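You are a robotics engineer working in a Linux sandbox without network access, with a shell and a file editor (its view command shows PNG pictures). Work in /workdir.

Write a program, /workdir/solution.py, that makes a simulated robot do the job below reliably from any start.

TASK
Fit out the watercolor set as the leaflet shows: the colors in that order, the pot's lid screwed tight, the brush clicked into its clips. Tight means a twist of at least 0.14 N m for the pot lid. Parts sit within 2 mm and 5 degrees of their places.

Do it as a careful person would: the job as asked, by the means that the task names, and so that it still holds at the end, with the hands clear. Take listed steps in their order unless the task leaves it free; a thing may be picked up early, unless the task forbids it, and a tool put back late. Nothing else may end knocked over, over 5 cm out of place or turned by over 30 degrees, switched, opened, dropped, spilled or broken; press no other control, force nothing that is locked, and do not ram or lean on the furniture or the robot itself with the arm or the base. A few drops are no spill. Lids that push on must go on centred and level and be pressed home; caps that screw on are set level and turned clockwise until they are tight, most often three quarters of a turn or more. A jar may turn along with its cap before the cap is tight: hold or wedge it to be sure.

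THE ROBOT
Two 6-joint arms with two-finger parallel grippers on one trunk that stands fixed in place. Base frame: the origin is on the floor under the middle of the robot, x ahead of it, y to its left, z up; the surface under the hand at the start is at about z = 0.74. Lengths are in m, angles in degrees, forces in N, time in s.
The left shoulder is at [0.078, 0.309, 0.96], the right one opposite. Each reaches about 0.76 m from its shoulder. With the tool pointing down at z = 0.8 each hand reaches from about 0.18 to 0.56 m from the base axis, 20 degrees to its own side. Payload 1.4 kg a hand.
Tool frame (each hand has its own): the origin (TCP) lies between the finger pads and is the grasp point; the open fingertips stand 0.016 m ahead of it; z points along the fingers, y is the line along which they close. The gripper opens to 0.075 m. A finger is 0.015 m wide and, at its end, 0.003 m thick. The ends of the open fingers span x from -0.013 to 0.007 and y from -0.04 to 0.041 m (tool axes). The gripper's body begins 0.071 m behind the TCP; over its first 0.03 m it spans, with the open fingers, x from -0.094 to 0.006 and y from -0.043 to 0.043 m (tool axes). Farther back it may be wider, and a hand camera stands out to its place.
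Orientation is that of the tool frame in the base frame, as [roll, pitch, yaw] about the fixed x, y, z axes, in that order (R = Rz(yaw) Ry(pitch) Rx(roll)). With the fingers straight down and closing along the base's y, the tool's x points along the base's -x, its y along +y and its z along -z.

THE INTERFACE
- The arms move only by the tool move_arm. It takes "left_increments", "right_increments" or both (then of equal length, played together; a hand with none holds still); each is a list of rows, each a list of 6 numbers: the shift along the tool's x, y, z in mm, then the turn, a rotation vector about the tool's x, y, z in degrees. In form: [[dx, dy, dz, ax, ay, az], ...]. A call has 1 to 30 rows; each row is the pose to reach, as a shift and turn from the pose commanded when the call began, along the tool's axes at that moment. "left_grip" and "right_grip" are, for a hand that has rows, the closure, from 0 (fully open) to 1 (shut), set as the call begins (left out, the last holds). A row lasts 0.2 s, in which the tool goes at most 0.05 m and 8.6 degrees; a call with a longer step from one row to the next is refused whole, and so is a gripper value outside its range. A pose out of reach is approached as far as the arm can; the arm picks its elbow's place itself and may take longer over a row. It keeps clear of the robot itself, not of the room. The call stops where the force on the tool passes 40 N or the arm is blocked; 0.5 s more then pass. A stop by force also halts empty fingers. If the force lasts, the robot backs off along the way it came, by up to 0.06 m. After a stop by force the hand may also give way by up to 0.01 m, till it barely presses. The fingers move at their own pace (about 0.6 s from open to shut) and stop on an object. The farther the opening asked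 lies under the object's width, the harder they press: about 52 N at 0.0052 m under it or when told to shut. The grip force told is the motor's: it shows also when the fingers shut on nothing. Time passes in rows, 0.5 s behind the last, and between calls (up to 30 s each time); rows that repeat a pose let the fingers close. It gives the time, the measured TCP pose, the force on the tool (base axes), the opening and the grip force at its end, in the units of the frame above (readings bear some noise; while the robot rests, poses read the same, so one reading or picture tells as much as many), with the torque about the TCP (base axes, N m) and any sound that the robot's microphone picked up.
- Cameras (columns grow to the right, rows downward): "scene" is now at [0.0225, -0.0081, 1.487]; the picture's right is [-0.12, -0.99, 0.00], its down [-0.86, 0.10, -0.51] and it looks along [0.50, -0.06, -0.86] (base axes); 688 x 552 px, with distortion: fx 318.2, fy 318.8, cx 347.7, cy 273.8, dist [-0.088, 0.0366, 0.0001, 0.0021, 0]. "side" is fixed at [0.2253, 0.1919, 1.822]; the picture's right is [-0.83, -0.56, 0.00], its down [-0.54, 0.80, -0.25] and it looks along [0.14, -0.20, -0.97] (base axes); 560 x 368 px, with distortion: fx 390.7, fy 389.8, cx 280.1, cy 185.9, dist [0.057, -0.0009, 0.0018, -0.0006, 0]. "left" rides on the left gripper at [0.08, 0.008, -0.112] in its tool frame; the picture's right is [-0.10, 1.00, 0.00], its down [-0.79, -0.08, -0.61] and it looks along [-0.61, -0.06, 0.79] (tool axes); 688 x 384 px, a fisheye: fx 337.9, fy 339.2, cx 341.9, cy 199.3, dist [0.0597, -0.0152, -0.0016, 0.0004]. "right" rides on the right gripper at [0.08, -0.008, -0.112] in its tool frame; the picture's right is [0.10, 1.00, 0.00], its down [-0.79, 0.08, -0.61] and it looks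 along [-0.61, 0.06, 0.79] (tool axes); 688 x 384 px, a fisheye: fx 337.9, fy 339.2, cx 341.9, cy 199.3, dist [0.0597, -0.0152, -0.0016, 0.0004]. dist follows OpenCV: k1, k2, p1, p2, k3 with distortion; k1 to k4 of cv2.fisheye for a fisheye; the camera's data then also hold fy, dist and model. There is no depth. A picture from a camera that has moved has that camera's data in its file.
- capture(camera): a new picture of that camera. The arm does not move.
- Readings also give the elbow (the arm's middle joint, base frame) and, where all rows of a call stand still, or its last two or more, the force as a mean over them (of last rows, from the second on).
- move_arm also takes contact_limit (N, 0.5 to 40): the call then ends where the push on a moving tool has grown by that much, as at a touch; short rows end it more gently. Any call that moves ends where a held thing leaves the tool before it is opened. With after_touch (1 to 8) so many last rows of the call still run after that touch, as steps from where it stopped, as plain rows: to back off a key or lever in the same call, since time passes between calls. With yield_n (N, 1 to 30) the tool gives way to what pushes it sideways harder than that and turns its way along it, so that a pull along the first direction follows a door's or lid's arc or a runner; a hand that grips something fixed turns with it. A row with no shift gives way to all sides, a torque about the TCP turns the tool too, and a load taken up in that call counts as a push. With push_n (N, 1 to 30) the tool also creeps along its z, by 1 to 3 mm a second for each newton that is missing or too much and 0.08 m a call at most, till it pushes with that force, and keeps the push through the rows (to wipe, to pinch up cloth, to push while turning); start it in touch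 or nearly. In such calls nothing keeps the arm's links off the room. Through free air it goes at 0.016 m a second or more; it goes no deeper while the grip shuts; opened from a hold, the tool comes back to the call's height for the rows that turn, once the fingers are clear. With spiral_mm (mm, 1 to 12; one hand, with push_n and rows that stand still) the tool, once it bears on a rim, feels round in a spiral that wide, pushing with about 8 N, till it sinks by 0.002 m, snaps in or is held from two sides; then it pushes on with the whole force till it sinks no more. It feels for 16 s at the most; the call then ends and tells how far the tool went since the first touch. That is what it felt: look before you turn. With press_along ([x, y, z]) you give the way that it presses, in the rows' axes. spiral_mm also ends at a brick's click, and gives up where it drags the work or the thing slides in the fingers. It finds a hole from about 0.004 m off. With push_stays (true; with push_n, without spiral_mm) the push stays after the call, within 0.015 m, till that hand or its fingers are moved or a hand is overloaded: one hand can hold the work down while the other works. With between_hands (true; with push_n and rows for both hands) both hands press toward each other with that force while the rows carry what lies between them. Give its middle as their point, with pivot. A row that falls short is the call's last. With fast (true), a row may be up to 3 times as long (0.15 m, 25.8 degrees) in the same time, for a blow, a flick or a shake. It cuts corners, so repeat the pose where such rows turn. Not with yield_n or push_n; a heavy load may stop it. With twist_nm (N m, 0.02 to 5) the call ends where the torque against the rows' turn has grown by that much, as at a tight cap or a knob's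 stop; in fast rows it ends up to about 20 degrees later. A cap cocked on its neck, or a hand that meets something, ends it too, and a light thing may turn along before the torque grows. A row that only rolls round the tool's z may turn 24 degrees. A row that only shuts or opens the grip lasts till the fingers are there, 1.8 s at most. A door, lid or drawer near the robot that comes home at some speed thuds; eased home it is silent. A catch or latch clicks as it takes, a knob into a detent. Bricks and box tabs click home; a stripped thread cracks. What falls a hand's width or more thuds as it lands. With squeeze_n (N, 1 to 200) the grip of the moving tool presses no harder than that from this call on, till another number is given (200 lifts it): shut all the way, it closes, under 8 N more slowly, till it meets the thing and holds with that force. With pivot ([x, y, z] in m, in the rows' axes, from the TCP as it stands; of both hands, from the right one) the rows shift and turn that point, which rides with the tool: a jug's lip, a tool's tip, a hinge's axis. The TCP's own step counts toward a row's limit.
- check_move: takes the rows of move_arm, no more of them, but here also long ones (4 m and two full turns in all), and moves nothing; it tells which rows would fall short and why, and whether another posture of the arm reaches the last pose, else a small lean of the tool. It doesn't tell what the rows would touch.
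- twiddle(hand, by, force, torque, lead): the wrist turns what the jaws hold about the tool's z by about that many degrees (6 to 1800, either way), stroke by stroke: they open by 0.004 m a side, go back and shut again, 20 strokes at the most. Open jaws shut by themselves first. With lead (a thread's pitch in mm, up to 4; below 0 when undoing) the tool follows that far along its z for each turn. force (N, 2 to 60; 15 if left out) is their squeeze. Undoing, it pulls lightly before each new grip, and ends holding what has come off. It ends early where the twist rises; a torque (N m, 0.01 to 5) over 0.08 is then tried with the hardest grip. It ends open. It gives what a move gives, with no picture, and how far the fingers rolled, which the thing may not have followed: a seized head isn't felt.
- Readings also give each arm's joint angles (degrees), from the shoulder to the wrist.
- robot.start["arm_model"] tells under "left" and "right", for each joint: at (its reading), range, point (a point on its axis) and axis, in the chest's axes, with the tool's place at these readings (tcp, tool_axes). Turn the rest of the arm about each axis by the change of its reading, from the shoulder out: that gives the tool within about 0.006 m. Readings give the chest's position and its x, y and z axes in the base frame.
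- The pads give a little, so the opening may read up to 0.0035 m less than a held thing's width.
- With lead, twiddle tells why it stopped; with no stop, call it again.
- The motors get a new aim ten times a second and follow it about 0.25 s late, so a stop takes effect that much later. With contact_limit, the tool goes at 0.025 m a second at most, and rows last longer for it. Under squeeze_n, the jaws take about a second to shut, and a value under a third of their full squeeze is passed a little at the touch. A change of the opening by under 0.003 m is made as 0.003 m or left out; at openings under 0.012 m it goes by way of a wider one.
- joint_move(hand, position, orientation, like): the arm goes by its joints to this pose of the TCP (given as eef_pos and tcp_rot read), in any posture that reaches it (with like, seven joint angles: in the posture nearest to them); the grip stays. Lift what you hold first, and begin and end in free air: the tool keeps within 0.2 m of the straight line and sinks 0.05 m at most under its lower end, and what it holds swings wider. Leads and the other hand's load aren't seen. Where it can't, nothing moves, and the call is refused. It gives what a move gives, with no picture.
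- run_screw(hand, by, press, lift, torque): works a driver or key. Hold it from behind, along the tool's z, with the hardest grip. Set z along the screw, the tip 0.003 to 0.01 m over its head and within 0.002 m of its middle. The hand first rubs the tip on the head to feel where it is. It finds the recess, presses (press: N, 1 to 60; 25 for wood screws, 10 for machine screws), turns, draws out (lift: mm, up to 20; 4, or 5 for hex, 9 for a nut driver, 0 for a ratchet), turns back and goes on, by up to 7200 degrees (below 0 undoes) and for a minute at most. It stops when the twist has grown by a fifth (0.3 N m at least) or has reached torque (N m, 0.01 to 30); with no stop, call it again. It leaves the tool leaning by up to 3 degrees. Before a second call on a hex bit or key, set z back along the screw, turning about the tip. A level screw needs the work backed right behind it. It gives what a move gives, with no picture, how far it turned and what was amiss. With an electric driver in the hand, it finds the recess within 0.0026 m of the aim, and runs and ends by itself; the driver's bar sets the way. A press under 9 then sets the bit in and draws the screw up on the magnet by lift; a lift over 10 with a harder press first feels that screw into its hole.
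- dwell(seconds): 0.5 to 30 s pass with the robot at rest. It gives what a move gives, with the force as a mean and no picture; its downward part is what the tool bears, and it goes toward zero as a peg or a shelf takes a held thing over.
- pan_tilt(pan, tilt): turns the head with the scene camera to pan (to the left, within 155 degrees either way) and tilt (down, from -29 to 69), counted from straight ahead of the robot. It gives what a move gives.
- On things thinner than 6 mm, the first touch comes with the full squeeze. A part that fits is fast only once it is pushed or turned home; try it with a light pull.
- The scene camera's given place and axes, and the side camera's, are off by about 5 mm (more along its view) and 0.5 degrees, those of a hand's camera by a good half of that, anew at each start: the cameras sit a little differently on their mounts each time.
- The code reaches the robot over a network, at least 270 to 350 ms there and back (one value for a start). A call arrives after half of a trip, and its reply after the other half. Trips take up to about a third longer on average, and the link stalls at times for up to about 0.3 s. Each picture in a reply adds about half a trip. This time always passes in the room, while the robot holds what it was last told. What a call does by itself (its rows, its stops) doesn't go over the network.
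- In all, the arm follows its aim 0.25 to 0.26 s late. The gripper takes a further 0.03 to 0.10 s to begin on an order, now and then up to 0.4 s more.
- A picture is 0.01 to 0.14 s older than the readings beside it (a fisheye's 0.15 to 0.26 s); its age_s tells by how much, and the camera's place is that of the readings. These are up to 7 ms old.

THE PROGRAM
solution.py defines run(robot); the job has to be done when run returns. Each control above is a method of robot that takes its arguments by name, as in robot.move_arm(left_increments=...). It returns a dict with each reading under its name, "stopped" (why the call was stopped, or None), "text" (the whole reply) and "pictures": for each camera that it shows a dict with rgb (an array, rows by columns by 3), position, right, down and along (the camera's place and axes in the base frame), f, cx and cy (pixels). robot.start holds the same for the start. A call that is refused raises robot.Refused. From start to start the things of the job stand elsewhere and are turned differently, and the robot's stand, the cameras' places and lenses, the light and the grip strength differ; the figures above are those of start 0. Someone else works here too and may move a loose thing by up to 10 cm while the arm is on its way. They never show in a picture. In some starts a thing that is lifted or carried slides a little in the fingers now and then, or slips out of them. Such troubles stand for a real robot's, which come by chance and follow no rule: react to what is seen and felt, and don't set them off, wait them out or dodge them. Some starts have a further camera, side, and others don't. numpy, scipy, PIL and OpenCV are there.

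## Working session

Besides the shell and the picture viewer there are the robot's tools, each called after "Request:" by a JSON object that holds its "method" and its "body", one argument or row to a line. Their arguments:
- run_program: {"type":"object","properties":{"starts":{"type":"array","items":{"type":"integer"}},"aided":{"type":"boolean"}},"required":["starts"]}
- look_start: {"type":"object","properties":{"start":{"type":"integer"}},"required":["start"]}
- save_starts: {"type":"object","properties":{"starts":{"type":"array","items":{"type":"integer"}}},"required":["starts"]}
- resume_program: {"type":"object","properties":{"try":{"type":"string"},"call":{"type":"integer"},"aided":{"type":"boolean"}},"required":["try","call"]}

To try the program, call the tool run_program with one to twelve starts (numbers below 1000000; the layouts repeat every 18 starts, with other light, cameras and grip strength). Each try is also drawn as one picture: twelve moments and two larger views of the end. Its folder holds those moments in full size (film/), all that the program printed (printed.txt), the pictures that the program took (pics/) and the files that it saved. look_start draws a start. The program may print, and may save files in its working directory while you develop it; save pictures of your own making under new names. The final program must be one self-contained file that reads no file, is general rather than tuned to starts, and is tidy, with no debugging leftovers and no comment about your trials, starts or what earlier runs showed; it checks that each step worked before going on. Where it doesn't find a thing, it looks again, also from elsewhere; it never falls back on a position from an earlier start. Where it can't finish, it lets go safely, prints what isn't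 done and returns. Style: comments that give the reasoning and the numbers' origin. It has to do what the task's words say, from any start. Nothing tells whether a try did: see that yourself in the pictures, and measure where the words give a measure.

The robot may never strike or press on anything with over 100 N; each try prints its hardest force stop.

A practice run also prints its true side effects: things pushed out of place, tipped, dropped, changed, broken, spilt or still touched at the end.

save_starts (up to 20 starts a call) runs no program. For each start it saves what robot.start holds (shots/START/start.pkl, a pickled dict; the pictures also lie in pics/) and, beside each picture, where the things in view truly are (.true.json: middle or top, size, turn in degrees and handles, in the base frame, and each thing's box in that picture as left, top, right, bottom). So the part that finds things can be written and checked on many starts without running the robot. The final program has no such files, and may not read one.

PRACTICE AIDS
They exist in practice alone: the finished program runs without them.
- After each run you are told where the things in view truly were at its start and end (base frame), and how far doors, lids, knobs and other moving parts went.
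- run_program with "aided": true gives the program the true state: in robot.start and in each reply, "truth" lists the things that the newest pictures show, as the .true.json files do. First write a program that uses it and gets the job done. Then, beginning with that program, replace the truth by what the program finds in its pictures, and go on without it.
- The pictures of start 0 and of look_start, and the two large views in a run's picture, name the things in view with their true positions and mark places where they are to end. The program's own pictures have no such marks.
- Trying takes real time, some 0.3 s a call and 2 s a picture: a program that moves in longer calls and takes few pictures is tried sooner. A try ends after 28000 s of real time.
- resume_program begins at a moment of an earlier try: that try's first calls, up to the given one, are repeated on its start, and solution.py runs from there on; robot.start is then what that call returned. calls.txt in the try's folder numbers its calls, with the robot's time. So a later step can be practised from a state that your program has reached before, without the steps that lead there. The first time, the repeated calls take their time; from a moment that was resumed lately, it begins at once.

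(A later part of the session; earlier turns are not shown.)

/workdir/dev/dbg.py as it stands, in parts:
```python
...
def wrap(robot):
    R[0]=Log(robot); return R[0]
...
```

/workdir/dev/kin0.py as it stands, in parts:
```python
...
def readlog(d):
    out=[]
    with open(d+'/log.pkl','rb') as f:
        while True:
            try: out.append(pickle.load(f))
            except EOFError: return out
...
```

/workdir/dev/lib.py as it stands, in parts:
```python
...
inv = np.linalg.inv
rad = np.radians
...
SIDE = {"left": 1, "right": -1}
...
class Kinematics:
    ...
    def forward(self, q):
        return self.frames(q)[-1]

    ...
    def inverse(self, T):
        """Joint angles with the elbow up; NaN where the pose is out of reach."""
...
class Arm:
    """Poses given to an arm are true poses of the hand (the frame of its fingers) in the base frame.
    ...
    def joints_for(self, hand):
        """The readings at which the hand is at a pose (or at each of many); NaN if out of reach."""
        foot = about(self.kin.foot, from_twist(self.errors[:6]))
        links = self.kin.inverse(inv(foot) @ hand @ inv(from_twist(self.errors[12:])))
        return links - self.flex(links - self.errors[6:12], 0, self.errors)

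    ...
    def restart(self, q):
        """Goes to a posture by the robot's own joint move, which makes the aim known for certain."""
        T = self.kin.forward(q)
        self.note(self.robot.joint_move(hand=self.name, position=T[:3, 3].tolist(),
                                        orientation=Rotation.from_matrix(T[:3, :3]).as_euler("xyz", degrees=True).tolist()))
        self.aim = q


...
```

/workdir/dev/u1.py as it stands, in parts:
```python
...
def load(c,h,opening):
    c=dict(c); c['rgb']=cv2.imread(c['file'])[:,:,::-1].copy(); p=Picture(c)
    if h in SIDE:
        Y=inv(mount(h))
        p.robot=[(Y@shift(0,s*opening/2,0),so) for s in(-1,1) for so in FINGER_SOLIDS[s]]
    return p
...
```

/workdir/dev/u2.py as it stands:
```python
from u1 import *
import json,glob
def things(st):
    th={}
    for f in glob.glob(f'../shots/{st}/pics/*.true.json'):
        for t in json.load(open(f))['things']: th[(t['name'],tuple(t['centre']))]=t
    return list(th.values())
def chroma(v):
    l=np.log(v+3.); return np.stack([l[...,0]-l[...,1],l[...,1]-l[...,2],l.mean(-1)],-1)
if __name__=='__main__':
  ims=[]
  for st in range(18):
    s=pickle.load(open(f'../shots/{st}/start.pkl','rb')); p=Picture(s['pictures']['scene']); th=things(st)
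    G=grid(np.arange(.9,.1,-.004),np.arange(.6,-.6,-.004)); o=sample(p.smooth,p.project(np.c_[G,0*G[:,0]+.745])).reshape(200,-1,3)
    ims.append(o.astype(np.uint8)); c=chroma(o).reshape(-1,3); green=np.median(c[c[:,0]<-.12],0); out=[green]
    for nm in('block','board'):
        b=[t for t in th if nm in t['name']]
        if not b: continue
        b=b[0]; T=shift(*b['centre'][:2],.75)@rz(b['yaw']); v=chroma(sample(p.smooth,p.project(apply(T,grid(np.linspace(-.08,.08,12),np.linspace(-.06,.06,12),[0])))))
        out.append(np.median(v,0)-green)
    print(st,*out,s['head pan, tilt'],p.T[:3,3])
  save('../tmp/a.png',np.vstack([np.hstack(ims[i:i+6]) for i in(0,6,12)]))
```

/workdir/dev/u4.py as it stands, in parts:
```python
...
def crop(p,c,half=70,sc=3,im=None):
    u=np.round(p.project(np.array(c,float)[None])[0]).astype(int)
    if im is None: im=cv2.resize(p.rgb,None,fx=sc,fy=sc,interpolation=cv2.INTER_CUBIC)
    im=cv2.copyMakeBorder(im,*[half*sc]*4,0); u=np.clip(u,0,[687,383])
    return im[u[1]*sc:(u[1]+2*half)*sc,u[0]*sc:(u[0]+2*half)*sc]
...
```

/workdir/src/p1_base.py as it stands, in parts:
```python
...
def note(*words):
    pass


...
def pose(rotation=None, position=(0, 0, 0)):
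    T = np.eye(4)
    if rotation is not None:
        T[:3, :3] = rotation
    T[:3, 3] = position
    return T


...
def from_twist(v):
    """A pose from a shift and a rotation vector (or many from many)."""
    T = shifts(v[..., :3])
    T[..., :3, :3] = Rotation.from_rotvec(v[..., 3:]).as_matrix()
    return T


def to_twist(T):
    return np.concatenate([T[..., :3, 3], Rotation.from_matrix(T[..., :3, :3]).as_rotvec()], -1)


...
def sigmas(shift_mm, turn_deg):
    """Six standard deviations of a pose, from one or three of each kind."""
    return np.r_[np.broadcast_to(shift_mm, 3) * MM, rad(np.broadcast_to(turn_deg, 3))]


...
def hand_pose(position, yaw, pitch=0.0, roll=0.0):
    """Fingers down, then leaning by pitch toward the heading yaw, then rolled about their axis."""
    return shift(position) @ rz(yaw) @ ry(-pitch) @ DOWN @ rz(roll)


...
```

```bash
cd /workdir/runs/009_start11; cat notes.txt; ls ov; tail -3 calls.txt | cut -c1-200
```

```text
[65] CHECKPOINT explored t 232
[65] [('rack', array([385., 293., 751.])), ('rack', array([346., 168., 749.])), ('yellow cake', array([319., 235., 753.])), ('orange cake', None), ('red cake', array([318., 287., 753.])), ('pink cake', array([222.,  80., 745.])), ('purple cake', array([538., 208., 744.])), ('blue cake', array([244., 313., 753.])), ('green cake', array([322., 376., 749.])), ('brown cake', None), ('pot', array([529., 130., 761.])), ('lid', array([ 436., -343.,  752.])), ('dish', array([ 333., -207.,  755.])), ('brush', array([ 283., -260.,  757.]))]
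[71] take rack left w 38 merit 0.60 0.67 [ 0.7  1.6  1.8 -0.2 -0.  -0.3] foot 745.5
[72] settle 1 [-0.1 -0.3 -0. ] [-0.3  0.1  0. ]
[73] at grasp [-0.4 -1.   0.9  0.  -0.  -0.1]
[74] closed 38.0 28.6 [-0.4 -1.6  2.5  0.  -0.  -0. ]
[77] hover merit 0.57 block 0.75/237 held [ 0.   0.1  0.3 -0.6 -0.1  0.1] block [ 1.2  1.  -0.3 -0.8 -0.2 -0. ] off [-2.7 -1.  13.5  1.3  0.2  0. ]
[83] settle 5 [0.7 0.2 1.1] [-0.2  0.1 -0. ]
[84] hover merit 0.57 block 0.74/237 held [ 0.2  0.1  0.2 -0.5 -0.2  0. ] block [ 0.4  1.   0.1 -0.8 -0.1  0. ] off [ 0.4 -0.7  7.4 -0.3 -0.1  0. ]
[90] settle 5 [ 0.8 -0.8  0.5] [-0.  -0.2 -0. ]
[91] hover merit 0.56 block 0.74/241 held [ 0.2  0.2  0.2 -0.5 -0.2 -0. ] block [ 0.3  0.5 -0.6 -0.9 -0.  -0.1] off [-0.3  0.2  8.9  0.2  0.1  0.2]
[92] down [0.2 0.2 6.3] [-0.9, -0.1, 4.6]
[95] after merit 0.63 [-0.5 -0.4  2.   0.1 -0.2  0.5]
[95] CHECKPOINT p0 t 344
[97] take rack left w 53 merit 0.55 0.42 [-1.3 -0.6  0.9 -1.3 -0.1 -0.2] foot 742.6
[100] settle 3 [ 0.4 -1.  -0.1] [-0.1 -0.4 -0. ]
[101] at grasp [-0.7  2.1 -3.5 -0.4 -0.  -0.2]
[102] closed 54.8 26.6 [-0.9  2.3 -3.5 -0.5 -0.1 -0.3]
[105] hover merit 0.53 block 0.72/302 held [ 1.1  0.1 -2.   0.1  0.5  0.2] block [ 0.1  0.9 -0.3  0.3 -0.6 -0. ] off [ 0.1 -1.5 15.  -0.6  0.7  0. ]
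[111] settle 5 [-1.2  0.6 -0.6] [-0.2  0.1 -0. ]
[112] hover merit 0.52 block 0.73/274 held [ 1.3  0.1 -2.4  0.1  1.8  0.1] block [ 0.5  1.4  0.5  0.2 -0.7  0. ] off [-1.6 -2.1  6.9 -1.1  0.5  0.3]
[118] settle 5 [ 0.5 -0.4  1.2] [-0.   0.2  0.3]
[119] hover merit 0.51 block 0.73/297 held [ 0.5 -0.  -0.6  0.6  0.3  0.5] block [-0.4  0.4 -0.1  0.1 -0.7 -0. ] off [-1.1  0.2  6.2  1.3 -0.2 -0.2]
[125] settle 5 [ 1.5 -1.2  0.3] [ 0.1 -0.2 -0. ]
[126] down [ 1.3 -1.6  3.9] [-1.5, 2.2, 4.6]
[129] after merit 0.51 [-0.2 -0.3  1.6  2.5 -0.5 -0.3]
[129] CHECKPOINT p1 t 434
[131] take yellow cake left w 30 merit 0.40 0.48 [-0.3  0.4  1.2  0.   2.7 -0.8] foot 746.9
[134] settle 3 [-0.4  0.4  0.7] [-0.2 -0.1 -0.1]
[135] at grasp [ 0.3  0.   0.   0.1 -0.1 -0.2]
[136] closed 29.0 26.7 [ 0.7 -0.9  1.4  0.4 -0.1 -0.3]
[139] hover merit 0.24 block 0.84/149 held [-0.  -0.1  0.9 -0.1  2.7  0.2] block [ 0.9  1.   0.2  0.1 -0.2  0. ] off [-3.9 -1.5 14.8 -0.1  2.8 -0.2]
[145] settle 5 [-1.   2.5 -0.3] [ 0.1  0.2 -0.1]
[146] hover merit 0.22 block 0.83/151 held [-0.3 -0.1  1.2 -0.1  2.9  0.3] block [ 0.8  1.4  1.   0.2 -0.2  0.1] off [ 0.8  1.2  7.7  0.2  0.  -0.1]
[152] settle 5 [ 1.   0.5 -0.3] [-0.3 -0.1 -0.1]
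[153] hover merit 0.26 block 0.80/157 held [ 0.2 -0.1  0.5 -0.3  2.   0.1] block [ 0.8  1.1  0.3  0.  -0.1  0. ] off [ 0.1  0.7 11.9  0.6 -1.1  0.4]
[159] settle 5 [0.4 0.2 0.6] [-0.1 -0.   0. ]
[160] down [-0.3  0.5  3. ] [1.1, 0.1, 3.6]
[163] after merit 0.37 [ 0.2  0.1  3.5 -2.6 -7.  -1. ]
[163] CHECKPOINT p2 t 520
0071_take.jpg
0077_hover.jpg
0084_hover.jpg
0091_hover.jpg
0095_after.jpg
0097_take.jpg
0105_hover.jpg
0112_hover.jpg
0119_hover.jpg
0129_after.jpg
0131_take.jpg
0139_hover.jpg
0146_hover.jpg
0153_hover.jpg
0163_after.jpg
161 308.3 s move_arm
162 310.2 s move_arm
163 310.5 s capture
```

```bash
cd /workdir; cat > dev/ov.py <<'E'
import sys,cv2,glob,numpy as np
# ov.py run cols scale [crop x0,y0,x1,y1] n...
d='/workdir/runs/'+sys.argv[1]; d=glob.glob(d+'*')[0]; cols=int(sys.argv[2]); sc=float(sys.argv[3]); a=sys.argv[4:]; crop=None; ims=[]
for n in a:
    if ',' in n: crop=list(map(int,n.split(','))); continue
    for f in sorted(glob.glob(d+'/ov/%04d_*'%int(n))):
        im=cv2.imread(f)
        if crop: im=im[crop[1]:crop[3],crop[0]:crop[2]]
        im=cv2.resize(im,None,fx=sc,fy=sc,interpolation=cv2.INTER_CUBIC if sc>1 else cv2.INTER_AREA); cv2.putText(im,f.split('/')[-1][:-4],(4,18),0,.6,(0,0,255),2); ims.append(im)
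H=max(i.shape[0] for i in ims);W=max(i.shape[1] for i in ims)
ims=[cv2.copyMakeBorder(i,0,H-i.shape[0],0,W-i.shape[1],0) for i in ims]
while len(ims)%cols: ims.append(ims[0]*0)
cv2.imwrite('/workdir/tmp/a.png',np.vstack([np.hstack(ims[i:i+cols]) for i in range(0,len(ims),cols)]))
E
python dev/ov.py 009 3 0.8 350,100,1050,700 71 91 95 97 119 129 131 153 163
```

```text
(no output)
```

View /workdir/tmp/a.png

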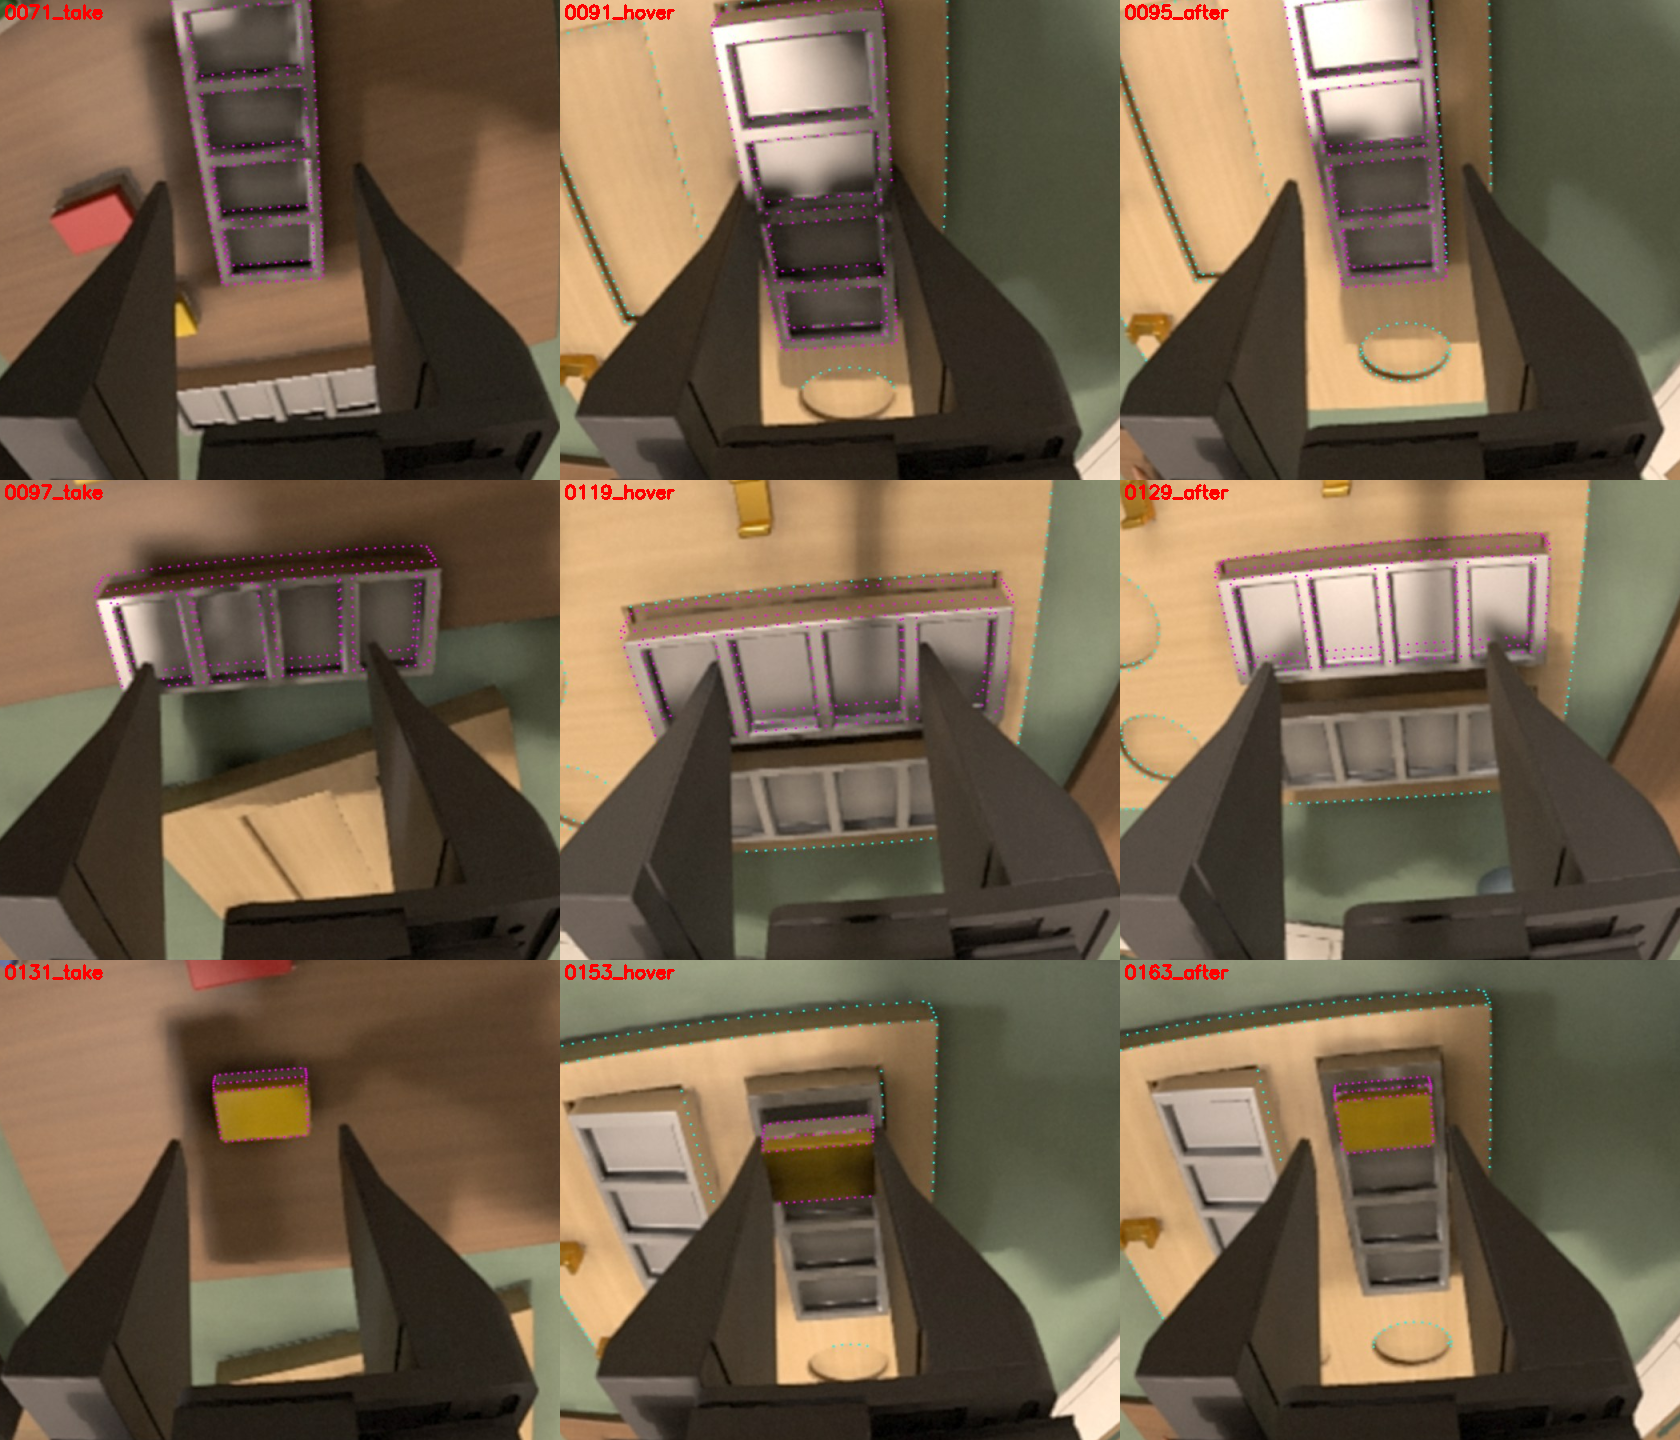

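```bash
cd /workdir/dev; cat > v7.py <<'E'
from u2 import *
import sys
class FakeRobot:
    def __init__(s,start): s.start=start
def track(run,h):
    """per move: n, aims of rows, q after"""
    L=kin0.readlog(glob.glob('../runs/'+run+'*')[0]); arm=Arm(FakeRobot(pickle.load(open('../shots/0/start.pkl','rb')) if 'arm_model' not in L[0][2] else L[0][2]),h); k=arm.kin; A=k.forward(arm.q); out=[]
    for name,kw,r in L[1:]:
        if name=='joint_move' and kw['hand']==h: A=pose(Rotation.from_euler('xyz',kw['orientation'],degrees=True).as_matrix(),kw['position']); rows=k.inverse(A[None])
        elif name=='move_arm' and h+'_increments' in kw:
            R=A@from_twist(np.array(kw[h+'_increments'])*sigmas(1,1)); A=R[-1]; rows=k.inverse(R)
        else: continue
        arm.note(r); out.append((r['n'],rows,arm.q,r))
    return out
if __name__=='__main__':
    O=track(sys.argv[1],sys.argv[2]); D=np.degrees
    np.set_printoptions(formatter={'float':lambda x:'%5.2f'%x})
    for a,b in zip(O,O[1:]):
        if int(sys.argv[3])<=b[0]<=int(sys.argv[4]): print(b[0],len(b[1]),'daim',D(b[1][-1]-a[1][-1]),'dq',D(b[2]-a[2]),'aim-q',D(b[1][-1]-b[2]))
E
python v7.py 009 left 76 93; python v7.py 009 left 138 160
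```

```text
76 11 daim [30.90 29.65 -46.71 17.63 -2.12 56.61] dq [30.72 27.91 -47.64 18.61 -0.99 56.12] aim-q [ 0.15  0.54  0.19 -0.31 -0.43  0.34]
78 2 daim [-0.95  1.72 -2.74  1.80 -1.18 -1.16] dq [-0.69  1.53 -1.43  0.76 -1.37 -0.62] aim-q [-0.11  0.73 -1.12  0.73 -0.25 -0.20]
79 2 daim [ 0.62  0.19 -0.69  0.26  1.02  0.78] dq [ 0.30  0.56 -1.25  0.43  0.19  0.10] aim-q [ 0.21  0.36 -0.56  0.56  0.58  0.47]
80 2 daim [ 0.06 -1.51  1.31 -1.04  0.12  0.13] dq [ 0.06 -0.12  0.22 -0.37  0.19  0.36] aim-q [ 0.22 -1.04  0.52 -0.10  0.51  0.24]
81 2 daim [ 0.01 -0.31  0.33  0.87 -0.95 -0.76] dq [ 0.01 -0.19  0.40  0.27 -0.15 -0.20] aim-q [ 0.21 -1.16  0.46  0.50 -0.29 -0.32]
82 2 daim [-0.00 -0.12 -1.08 -0.66  0.02 -0.12] dq [-0.04 -0.05  0.05 -0.18 -0.25 -0.14] aim-q [ 0.25 -1.23 -0.68  0.01 -0.01 -0.29]
83 2 daim [-0.00 -0.07 -0.12  0.60  0.86  0.03] dq [ 0.06  0.00 -0.05  0.09  0.28  0.07] aim-q [ 0.18 -1.30 -0.75  0.52  0.57 -0.33]
85 2 daim [ 0.07 -0.18  1.25  0.07  0.31  0.02] dq [-0.01 -0.13  0.27  0.10  0.17 -0.11] aim-q [ 0.25 -1.35  0.23  0.49  0.70 -0.20]
86 2 daim [ 0.04 -0.05 -1.20 -0.51  0.13  0.63] dq [ 0.07 -0.12 -0.19 -0.15  0.29  0.18] aim-q [ 0.22 -1.29 -0.78  0.13  0.54  0.25]
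87 2 daim [-0.66  1.77 -0.03  0.48 -1.11 -0.02] dq [-0.27  0.18 -0.22  0.26 -0.33  0.13] aim-q [-0.18  0.30 -0.60  0.34 -0.24  0.10]
88 2 daim [-0.07 -1.71  1.01 -0.36  0.95 -0.59] dq [-0.01 -0.05 -0.13 -0.05  0.33 -0.11] aim-q [-0.24 -1.35  0.54  0.03  0.38 -0.38]
89 2 daim [-0.06 -0.06  0.31 -0.10 -0.90 -0.09] dq [-0.04 -0.09  0.54 -0.11 -0.13 -0.04] aim-q [-0.26 -1.32  0.31  0.05 -0.39 -0.43]
90 2 daim [-0.02  1.72 -1.14  0.01 -0.15 -0.01] dq [-0.02  0.11 -0.16 -0.03 -0.06  0.08] aim-q [-0.26  0.28 -0.67  0.09 -0.48 -0.52]
92 6 daim [ 0.01  1.28  1.50 -1.77 -0.24 -0.18] dq [-0.04  0.21  0.28 -0.53 -0.28 -0.45] aim-q [-0.21  1.35  0.55 -1.15 -0.44 -0.26]
93 1 daim [ 0.00  0.00  0.00 -0.00  0.00  0.00] dq [ 0.12 -0.05 -0.18  0.31  0.06  0.12] aim-q [-0.33  1.40  0.73 -1.46 -0.50 -0.38]
138 8 daim [13.49 29.47 -44.94 16.64  1.03 29.65] dq [13.52 27.32 -44.99 17.24  0.87 29.02] aim-q [ 0.22  1.12 -0.33 -0.12  0.53  0.41]
140 2 daim [-1.27 -2.73  2.46 -3.76 -2.88 -1.20] dq [-0.67 -0.32  1.77 -3.15 -1.88 -0.44] aim-q [-0.37 -1.29  0.36 -0.73 -0.47 -0.35]
141 2 daim [-0.20 -0.57  0.61 -0.61 -0.00  0.00] dq [-0.12 -0.74  0.30 -0.49  0.03  0.02] aim-q [-0.45 -1.12  0.66 -0.85 -0.50 -0.36]
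142 2 daim [-0.08  2.47  0.30 -0.12 -0.02 -0.01] dq [-0.11  0.28  0.85 -0.58 -0.20 -0.03] aim-q [-0.42  1.07  0.12 -0.40 -0.32 -0.34]
143 2 daim [ 0.97 -2.30 -1.09  1.32  1.14  0.02] dq [ 0.28 -0.12 -0.37  0.62  0.48 -0.13] aim-q [ 0.27 -1.11 -0.60  0.30  0.34 -0.18]
144 2 daim [ 0.05  2.26 -0.17 -0.87 -1.12  0.83] dq [ 0.23  0.31 -0.73 -0.07 -0.36  0.35] aim-q [ 0.10  0.83 -0.05 -0.50 -0.42  0.30]
145 2 daim [-1.00 -2.24  0.72 -0.10  0.93 -0.84] dq [-0.56 -0.14  0.46 -0.34  0.20 -0.36] aim-q [-0.34 -1.26  0.22 -0.25  0.31 -0.19]
147 2 daim [-0.02 -0.44  0.25  0.78 -0.95  0.66] dq [-0.11 -0.71  0.34  0.53 -0.36  0.19] aim-q [-0.25 -0.99  0.13 -0.00 -0.27  0.29]
148 2 daim [ 0.74  2.16 -0.26 -0.55  0.85 -0.57] dq [ 0.27 -0.03  0.19 -0.50  0.10 -0.11] aim-q [ 0.22  1.20 -0.33 -0.06  0.48 -0.17]
149 2 daim [ 0.12  0.37 -0.28  0.25  0.17  0.56] dq [ 0.09  0.57 -0.07  0.07  0.08  0.06] aim-q [ 0.25  0.99 -0.55  0.12  0.56  0.33]
150 2 daim [ 0.03 -2.25 -0.21  0.12  0.08 -0.00] dq [ 0.06 -0.18 -0.36  0.36  0.24  0.07] aim-q [ 0.22 -1.08 -0.40 -0.12  0.40  0.26]
151 2 daim [-0.03 -0.08  0.67 -0.17 -0.95 -0.53] dq [ 0.05  0.01 -0.04  0.14 -0.45 -0.16] aim-q [ 0.14 -1.17  0.32 -0.43 -0.10 -0.12]
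152 2 daim [-0.86 -0.09  0.19 -0.37  0.80  0.58] dq [-0.36 -0.33  0.37 -0.58  0.36  0.27] aim-q [-0.36 -0.93  0.15 -0.22  0.34  0.19]
154 2 daim [ 1.10  3.23 -2.07  1.58  0.24 -0.57] dq [ 0.53  1.53 -1.31  0.82  0.30 -0.21] aim-q [ 0.21  0.77 -0.61  0.54  0.27 -0.16]
155 2 daim [-0.91 -1.98 -0.21  0.66 -0.56 -0.02] dq [-0.42 -0.09 -0.15  0.66 -0.05 -0.03] aim-q [-0.28 -1.12 -0.68  0.53 -0.24 -0.15]
156 2 daim [ 0.87 -0.19 -0.07 -0.01 -0.13  0.00] dq [ 0.40 -0.21 -0.43  0.20 -0.10 -0.09] aim-q [ 0.19 -1.10 -0.32  0.33 -0.28 -0.06]
157 2 daim [-0.02  0.02  0.83 -0.75  0.02  0.41] dq [-0.01 -0.01  0.08 -0.09 -0.14 -0.01] aim-q [ 0.19 -1.07  0.42 -0.34 -0.11  0.36]
158 2 daim [-0.02  1.93  0.27 -0.12  0.61  0.17] dq [ 0.03  0.15  0.25 -0.12  0.12  0.22] aim-q [ 0.14  0.71  0.44 -0.33  0.38  0.31]
159 2 daim [-0.76 -1.93  0.02  0.00  0.11 -0.60] dq [-0.40 -0.08  0.38 -0.13  0.11 -0.30] aim-q [-0.22 -1.14  0.08 -0.20  0.37  0.01]
160 6 daim [ 0.79  3.24  0.74 -2.11 -0.03  0.56] dq [ 0.42  0.57  0.35 -1.19  0.18  0.23] aim-q [ 0.15  1.53  0.48 -1.13  0.16  0.35]
```

```bash
cd /workdir; cat > solution.py <<'E'
import sys; sys.path.insert(0,'/workdir/dev')
from dbg import *
def run(robot):
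    robot=wrap(robot); L,Rr=[Arm(robot,n) for n in SIDE]
    L.restart(L.joints_for(hand_pose((.42,.25,.86),-10,0))); Rr.restart(Rr.joints_for(hand_pose((.62,-.25,.88),10,30)))
    def both(steps):
        kw={}
        for a in (L,Rr):
            aims=a.aim+rad(np.array(steps))[:,None]*np.array([1,1,-1,1,1,1])
            kw[a.name+'_increments']=(to_twist(inv(a.kin.forward(a.aim))@a.kin.forward(aims))/sigmas(1,1)).tolist(); a.aim=aims[-1]
        robot.move_arm(**kw)
    both([1.5,3]); both([0]); both([0]); both([0]*5)
    for i in range(8): both([.1]*3)
    for i in range(14): both([-.25]*3)
    both([0]*5)
    both([.5,1,1.5,2,2.3,2.5,2.6,2.7,2.7]); both([0]*3)
    for i in range(3): both([.2,.3,.3,.3])
    both([-1,-2,-2.5,-2.8,-2.8,-2.8]); both([0]*3)
    both([2.5,-2,1.7,-1.4,1.2,-1,.8,-.7,.6,-.5,.4,-.3,.2,-.1,0]); both([0]*3)
E
```

```text
(no output)
```

Request:
{"method": "run_program", "body": {
  "starts": [11]
}}

```text
start 11: the program ran to its end; ended at 62 s after 38 calls; force stops 0; side effects: none; picture: runs/010_start11/film.png
truly, at the start (base frame, m): paint set block middle [0.37, -0.006, 0.755], turned -78.0 degrees; pan rack middle [0.38, 0.286, 0.754], turned 77.0 degrees; pan rack middle [0.345, 0.159, 0.754], turned 175.0 degrees; watercolor cake middle [0.316, 0.227, 0.755], turned -93.0 degrees; watercolor cake middle [0.254, 0.408, 0.747], turned -27.0 degrees; watercolor cake middle [0.316, 0.279, 0.755], turned -87.0 degrees; watercolor cake middle [0.22, 0.072, 0.747], turned -50.0 degrees; watercolor cake middle [0.534, 0.2, 0.747], turned -104.0 degrees; watercolor cake middle [0.242, 0.303, 0.755], turned 53.0 degrees; watercolor cake middle [0.319, 0.368, 0.753], turned -172.0 degrees; watercolor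 cake middle [0.204, -0.059, 0.747], turned 108.0 degrees; water pot middle [0.526, 0.122, 0.763], turned 97.0 degrees; mixing dish middle [0.331, -0.214, 0.757], turned -85.0 degrees; pot lid middle [0.435, -0.35, 0.754], turned -27.0 degrees; travel brush middle [0.282, -0.266, 0.761], turned -82.0 degrees; pan board middle [0.35, 0.253, 0.744], turned -90.0 degrees
truly, at the end (base frame, m): paint set block middle [0.37, -0.006, 0.755], turned -78.0 degrees; pan rack middle [0.38, 0.286, 0.754], turned 77.0 degrees; pan rack middle [0.345, 0.159, 0.754], turned 175.0 degrees; watercolor cake middle [0.316, 0.227, 0.755], turned -93.0 degrees; watercolor cake middle [0.254, 0.408, 0.747], turned -27.0 degrees; watercolor cake middle [0.316, 0.279, 0.755], turned -87.0 degrees; watercolor cake middle [0.22, 0.072, 0.747], turned -50.0 degrees; watercolor cake middle [0.534, 0.2, 0.747], turned -104.0 degrees; watercolor cake middle [0.242, 0.303, 0.755], turned 53.0 degrees; watercolor cake middle [0.319, 0.368, 0.753], turned -172.0 degrees; watercolor cake middle [0.204, -0.059, 0.747], turned 108.0 degrees; water pot middle [0.526, 0.122, 0.763], turned 97.0 degrees; mixing dish middle [0.331, -0.214, 0.757], turned -85.0 degrees; pot lid middle [0.435, -0.35, 0.754], turned -27.0 degrees; travel brush middle [0.282, -0.266, 0.761], turned -82.0 degrees; pan board middle [0.35, 0.253, 0.744], turned -90.0 degrees
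```

```bash
cd /workdir/dev; cat > v8.py <<'E'
from v7 import *
np.set_printoptions(formatter={'float':lambda x:'%5.2f'%x}); D=np.degrees
A,B=track(sys.argv[1],'left'),track(sys.argv[1],'right'); s=np.array([1,1,-1,1,1,1])
for a0,a,b in zip(A,A[1:],B[1:]): print(a[0],len(a[1]),'%5.2f'%D(a[1][-1]-a0[1][-1])[0],D(a[1][-1]-a[2])*s,D(b[1][-1]-b[2])*s)
E
python v8.py 010
```

```text
3 2  3.00 [ 0.15  0.57  0.48  0.56  0.44  0.25] [ 0.14  1.05  1.14  0.69  0.43  0.41]
4 1 -0.00 [ 0.08  0.42  0.28  0.41  0.44  0.18] [ 0.13  1.01  1.07  0.66  0.43  0.40]
5 1 -0.00 [ 0.08  0.40  0.25  0.40  0.44  0.18] [ 0.11  1.01  1.06  0.65  0.42  0.39]
6 5 -0.00 [ 0.08  0.54  0.42  0.54  0.43  0.28] [ 0.11  0.97  0.99  0.62  0.42  0.38]
7 3  0.10 [ 0.18  0.61  0.49  0.63  0.53  0.38] [ 0.21  1.07  1.09  0.72  0.52  0.48]
8 3  0.10 [ 0.27  0.71  0.58  0.73  0.63  0.47] [ 0.28  1.19  1.25  0.86  0.60  0.56]
9 3  0.10 [ 0.16  0.68  0.50  0.67  0.44  0.46] [ 0.25  0.53 -0.19 -0.11  0.48  0.64]
10 3  0.10 [ 0.24  0.81  0.60  0.64  0.54  0.54] [ 0.18  0.54 -0.28 -0.11  0.60  0.59]
11 3  0.10 [ 0.16  0.88  0.64  0.70  0.65  0.46] [ 0.19  0.71 -0.01  0.09  0.66  0.61]
12 3  0.10 [ 0.25  0.95  0.70  0.79  0.75  0.55] [ 0.28  0.80  0.10  0.20  0.76  0.70]
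13 3  0.10 [ 0.22  0.59  0.25  0.27  0.58  0.22] [ 0.24  0.83  0.17  0.25  0.79  0.68]
14 3  0.10 [ 0.33  0.66  0.32  0.36  0.68  0.33] [ 0.17  0.70  0.24  0.14  0.52  0.28]
15 3 -0.25 [ 0.10  0.42  0.09  0.14  0.43  0.10] [-0.03  0.40 -0.04 -0.09  0.29  0.07]
16 3 -0.25 [-0.04  0.19 -0.17 -0.05  0.18 -0.14] [-0.10  0.12 -0.27  0.01  0.08 -0.11]
17 3 -0.25 [-0.10 -0.11 -0.50 -0.32  0.03 -0.31] [-0.28 -0.13 -0.53 -0.25 -0.14 -0.30]
18 3 -0.25 [-0.30 -0.31 -0.70 -0.56 -0.23 -0.50] [-0.41 -0.29 -0.59 -0.29 -0.38 -0.53]
19 3 -0.25 [-0.38 -0.59 -1.00 -0.83 -0.38 -0.68] [-0.34 -0.56 -0.87 -0.55 -0.48 -0.32]
20 3 -0.25 [-0.45 -0.80 -0.61 -0.55 -0.56 -0.35] [-0.19 -0.82 -0.67 -0.34 -0.40 -0.30]
21 3 -0.25 [-0.21 -0.96 -0.75 -0.76 -0.52 -0.31] [-0.19 -1.04 -0.92 -0.63 -0.58 -0.42]
22 3 -0.25 [-0.13 -1.14 -0.62 -0.60 -0.58 -0.43] [-0.18 -0.94 -0.09  0.05 -0.54 -0.53]
23 3 -0.25 [-0.18 -1.15 -0.59 -0.60 -0.65 -0.28] [-0.25 -1.34 -0.59 -0.30 -0.71 -0.62]
24 3 -0.25 [-0.29 -1.41 -0.93 -0.93 -0.90 -0.49] [-0.27 -1.21 -0.08  0.12 -0.63 -0.85]
25 3 -0.25 [-0.14 -1.39 -0.99 -1.05 -0.57 -0.44] [-0.33 -1.45 -0.35 -0.17 -0.85 -0.85]
26 3 -0.25 [-0.21 -1.17 -0.82 -0.74 -0.63 -0.21] [-0.30 -1.44 -0.38 -0.18 -0.51 -0.59]
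27 3 -0.25 [-0.20 -1.28 -0.87 -0.82 -0.58 -0.40] [-0.27 -1.57 -0.46 -0.29 -0.62 -0.60]
28 3 -0.25 [-0.32 -1.50 -1.07 -1.05 -0.83 -0.52] [-0.31 -1.26 -0.55 -0.46 -0.59 -0.59]
29 5  0.00 [-0.32 -1.50 -1.07 -1.05 -0.83 -0.52] [-0.31 -1.25 -0.57 -0.48 -0.59 -0.59]
30 9  2.70 [ 0.34  0.68  0.25  0.45  0.62  0.64] [ 0.09  0.55 -0.03  0.01  0.50  0.55]
31 3  0.00 [ 0.34  0.74  0.31  0.54  0.62  0.64] [ 0.08  0.55 -0.02  0.03  0.50  0.54]
32 4  0.30 [ 0.34  0.39 -0.06  0.09  0.55  0.34] [ 0.13  0.92  0.38  0.37  0.73  0.71]
33 4  0.30 [ 0.30  0.61  0.14  0.36  0.56  0.40] [ 0.09  1.22  0.81  0.79  0.58  0.35]
34 4  0.30 [ 0.34  0.82  0.51  0.71  0.67  0.63] [ 0.16  0.46 -0.27 -0.12  0.60  0.55]
35 6 -2.80 [-0.19 -1.10 -0.72 -0.62 -0.62 -0.19] [-0.27 -1.71 -0.94 -0.95 -0.53 -0.60]
36 3 -0.00 [-0.19 -1.12 -0.67 -0.64 -0.72 -0.29] [-0.27 -1.71 -0.98 -1.00 -0.53 -0.60]
37 15 -0.00 [ 0.17 -0.13 -0.19 -0.06  0.08  0.27] [-0.26 -0.38 -0.07 -0.23 -0.22 -0.18]
38 3 -0.00 [ 0.17 -0.11 -0.16 -0.04  0.08  0.26] [-0.26 -0.41 -0.17 -0.30 -0.22 -0.18]
```

```bash
cd /workdir/dev; cat > v9.py <<'E'
from v7 import *
import matplotlib; 
E
python v9.py 2>&1 | tail -1; cat > v9.py <<'E'
from v7 import *
np.set_printoptions(formatter={'float':lambda x:'%5.2f'%x}); D=np.degrees
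A,B=track(sys.argv[1],'left'),track(sys.argv[1],'right'); s=np.array([1,1,-1,1,1,1])
J=lambda a,h:np.delete(a[3][h+'_joint angles'],2)
for a0,a,b0,b in list(zip(A,A[1:],B,B[1:]))[1:34]: print(a[0],'%5.2f'%D(a[1][-1]-a0[1][-1])[0],' '.join('%2.0f'%x for x in 10*s*(J(a,'left')-J(a0,'left'))),'|',' '.join('%4.1f'%x for x in 1e3*(np.array(a[3]['left_eef_pos'])-a0[3]['left_eef_pos'])),'||',' '.join('%2.0f'%x for x in 10*s*(J(b,'right')-J(b0,'right'))),'|',' '.join('%4.1f'%x for x in 1e3*(np.array(b[3]['right_eef_pos'])-b0[3]['right_eef_pos'])))
print(J(A[5],'left'),J(B[5],'right'))
E
python v9.py 010
```

```text
ModuleNotFoundError: No module named 'matplotlib'
4 -0.00  0  0  1  0  0  1 |  0.1 -0.5 -0.1 ||  0  0 -0  0 -1  0 |  0.1  0.1  0.0
5 -0.00  0  1 -0  0  0  0 |  0.1  0.0  0.0 ||  0  0  1  0  0  0 |  0.0  0.1  0.0
6 -0.00  0  0 -0  1  0  0 | -0.1  0.1  0.1 ||  0  0 -0  0  0  0 |  0.1  0.1  0.0
7  0.10  0  0 -0  0  0  0 |  0.1  0.0  0.0 ||  0  0 -0  0  1  0 |  0.0  0.0  0.0
8  0.10  1  0  1  0  0  0 |  0.0 -0.1  0.0 ||  1  0 -0  0  0  1 | -0.1  0.2 -0.1
9  0.10  1  0 -0  0  2  1 |  0.0 -0.6  0.0 ||  1  8 16 11  2  0 |  0.9  0.8  0.2
10  0.10  1  0 -0  2  0  0 | -0.5  0.0  0.3 ||  2  0 -1  0  0  1 |  0.0  1.8  0.1
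11  0.10  1  0  1  0  0  1 | -0.1 -1.3  0.0 ||  1  0 -0 -1  0  1 | -0.3  0.8 -0.2
12  0.10  0  0 -0  0  0  0 |  0.1 -0.1  0.0 ||  0  0 -0  0  0  0 |  0.0  0.1 -0.1
13  0.10  2  5  6  6  3  5 | -0.4 -0.3 -0.4 ||  1 -1 -3 -1  0  1 | -0.4  1.2 -0.6
14  0.10  0  0 -0  0  0  0 |  0.1  0.0  0.0 ||  2  4  4  4  4  5 | -1.2  0.8 -2.2
15 -0.25  0  1 -0  1  0  0 |  0.0  0.2 -0.1 || -1  1  2  1  0  0 |  0.2 -0.4 -0.3
16 -0.25 -2  0 -0 -1  0 -1 |  0.5  0.6  0.1 || -2 -1 -4 -6 -1 -1 |  1.5 -1.5  0.1
17 -0.25 -1 -1 -0 -1  0  0 |  0.4  0.9  0.0 ||  0  0 -0  0  0  0 |  0.1 -0.6  0.0
18 -0.25 -1  0 -0  1  0  0 | -0.1  0.4  0.1 || -1  0 -0 -1  0  0 |  0.3 -1.1  0.0
19 -0.25 -2  0 -0 -1 -2 -2 |  0.3  0.8  0.0 || -3  0 -0  0  0 -5 |  0.5 -3.1  0.0
20 -0.25 -1  0 -6 -5  0 -5 | -1.0  1.6 -2.3 || -4 -1 -7 -6 -5 -3 |  0.3 -3.1 -2.1
21 -0.25 -5  0 -0  1 -4 -3 |  0.1  2.5  0.1 || -3  0  1  1  0 -2 |  0.2 -2.3  0.3
22 -0.25 -3 -2 -4 -5 -1 -1 |  0.0  1.7 -1.2 || -3 -2 -8 -8 -3 -1 | -0.1 -1.9 -1.7
23 -0.25 -3 -1 -2 -2 -2 -5 |  0.1  1.0  0.3 || -1  1  2  1 -1 -1 |  0.6 -1.6 -0.1
24 -0.25 -1 -1 -0  0  0  0 |  0.3  0.9  0.3 || -3 -5 -10 -8 -3  0 |  0.2 -1.3  0.1
25 -0.25 -4 -2 -2 -1 -6 -3 |  0.1  1.0  0.8 || -2  1  1  0 -1 -3 |  0.2 -1.9  0.2
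26 -0.25 -2 -5 -4 -5 -2 -4 |  1.0  0.8  0.9 || -2 -4 -3 -3 -5 -5 |  0.6 -1.4  1.5
27 -0.25 -3 -2 -3 -3 -3 -2 | -0.1  0.9  0.0 || -3  0 -0  1 -2 -3 |  0.3 -2.5  0.4
28 -0.25 -1  0 -0  1  0 -1 |  0.0  0.9  0.0 || -2 -5 -2 -2 -3 -2 |  0.7 -1.4  4.5
29  0.00  0  0 -0 -1  0  0 |  0.0  0.0  0.0 ||  0 -1 -0  0  0  0 |  0.0  0.0  0.1
30  2.70 21  5 13 12 13 16 |  0.1 -10.6  2.6 || 23  9 22 22 17 15 | -3.3 18.8  1.0
31  0.00  0  0 -0 -1  0  0 |  0.2  0.0  0.1 ||  0  0 -0  0 -1  0 |  0.0  0.1 -0.1
32  0.30  3  7  7  9  4  6 | -0.8 -1.2 -1.0 ||  2  0 -0  0  1  2 | -0.5  2.3  0.1
33  0.30  3  0  1  0  2  1 |  0.0 -1.5 -0.1 ||  4  1 -0  0  5  7 | -0.4  2.5 -0.5
34  0.30  3  1 -0  0  2  2 | -0.5 -1.1 -0.8 ||  2  9 11 11  3  1 | -1.0  1.4 -3.7
35 -2.80 -23 -9 -17 -16 -14 -19 |  0.9 11.5 -1.3 || -24 -6 -20 -19 -17 -17 |  2.4 -19.4 -3.7
36 -0.00  0  0 -1  0  0  0 | -0.4  0.3 -0.3 ||  0  0 -1  0  0  0 |  0.0  0.0  0.2
[11.00 36.30 85.70 60.50 92.50  0.90] [ 7.50 54.10 52.50 45.50 89.90 -2.00]
```

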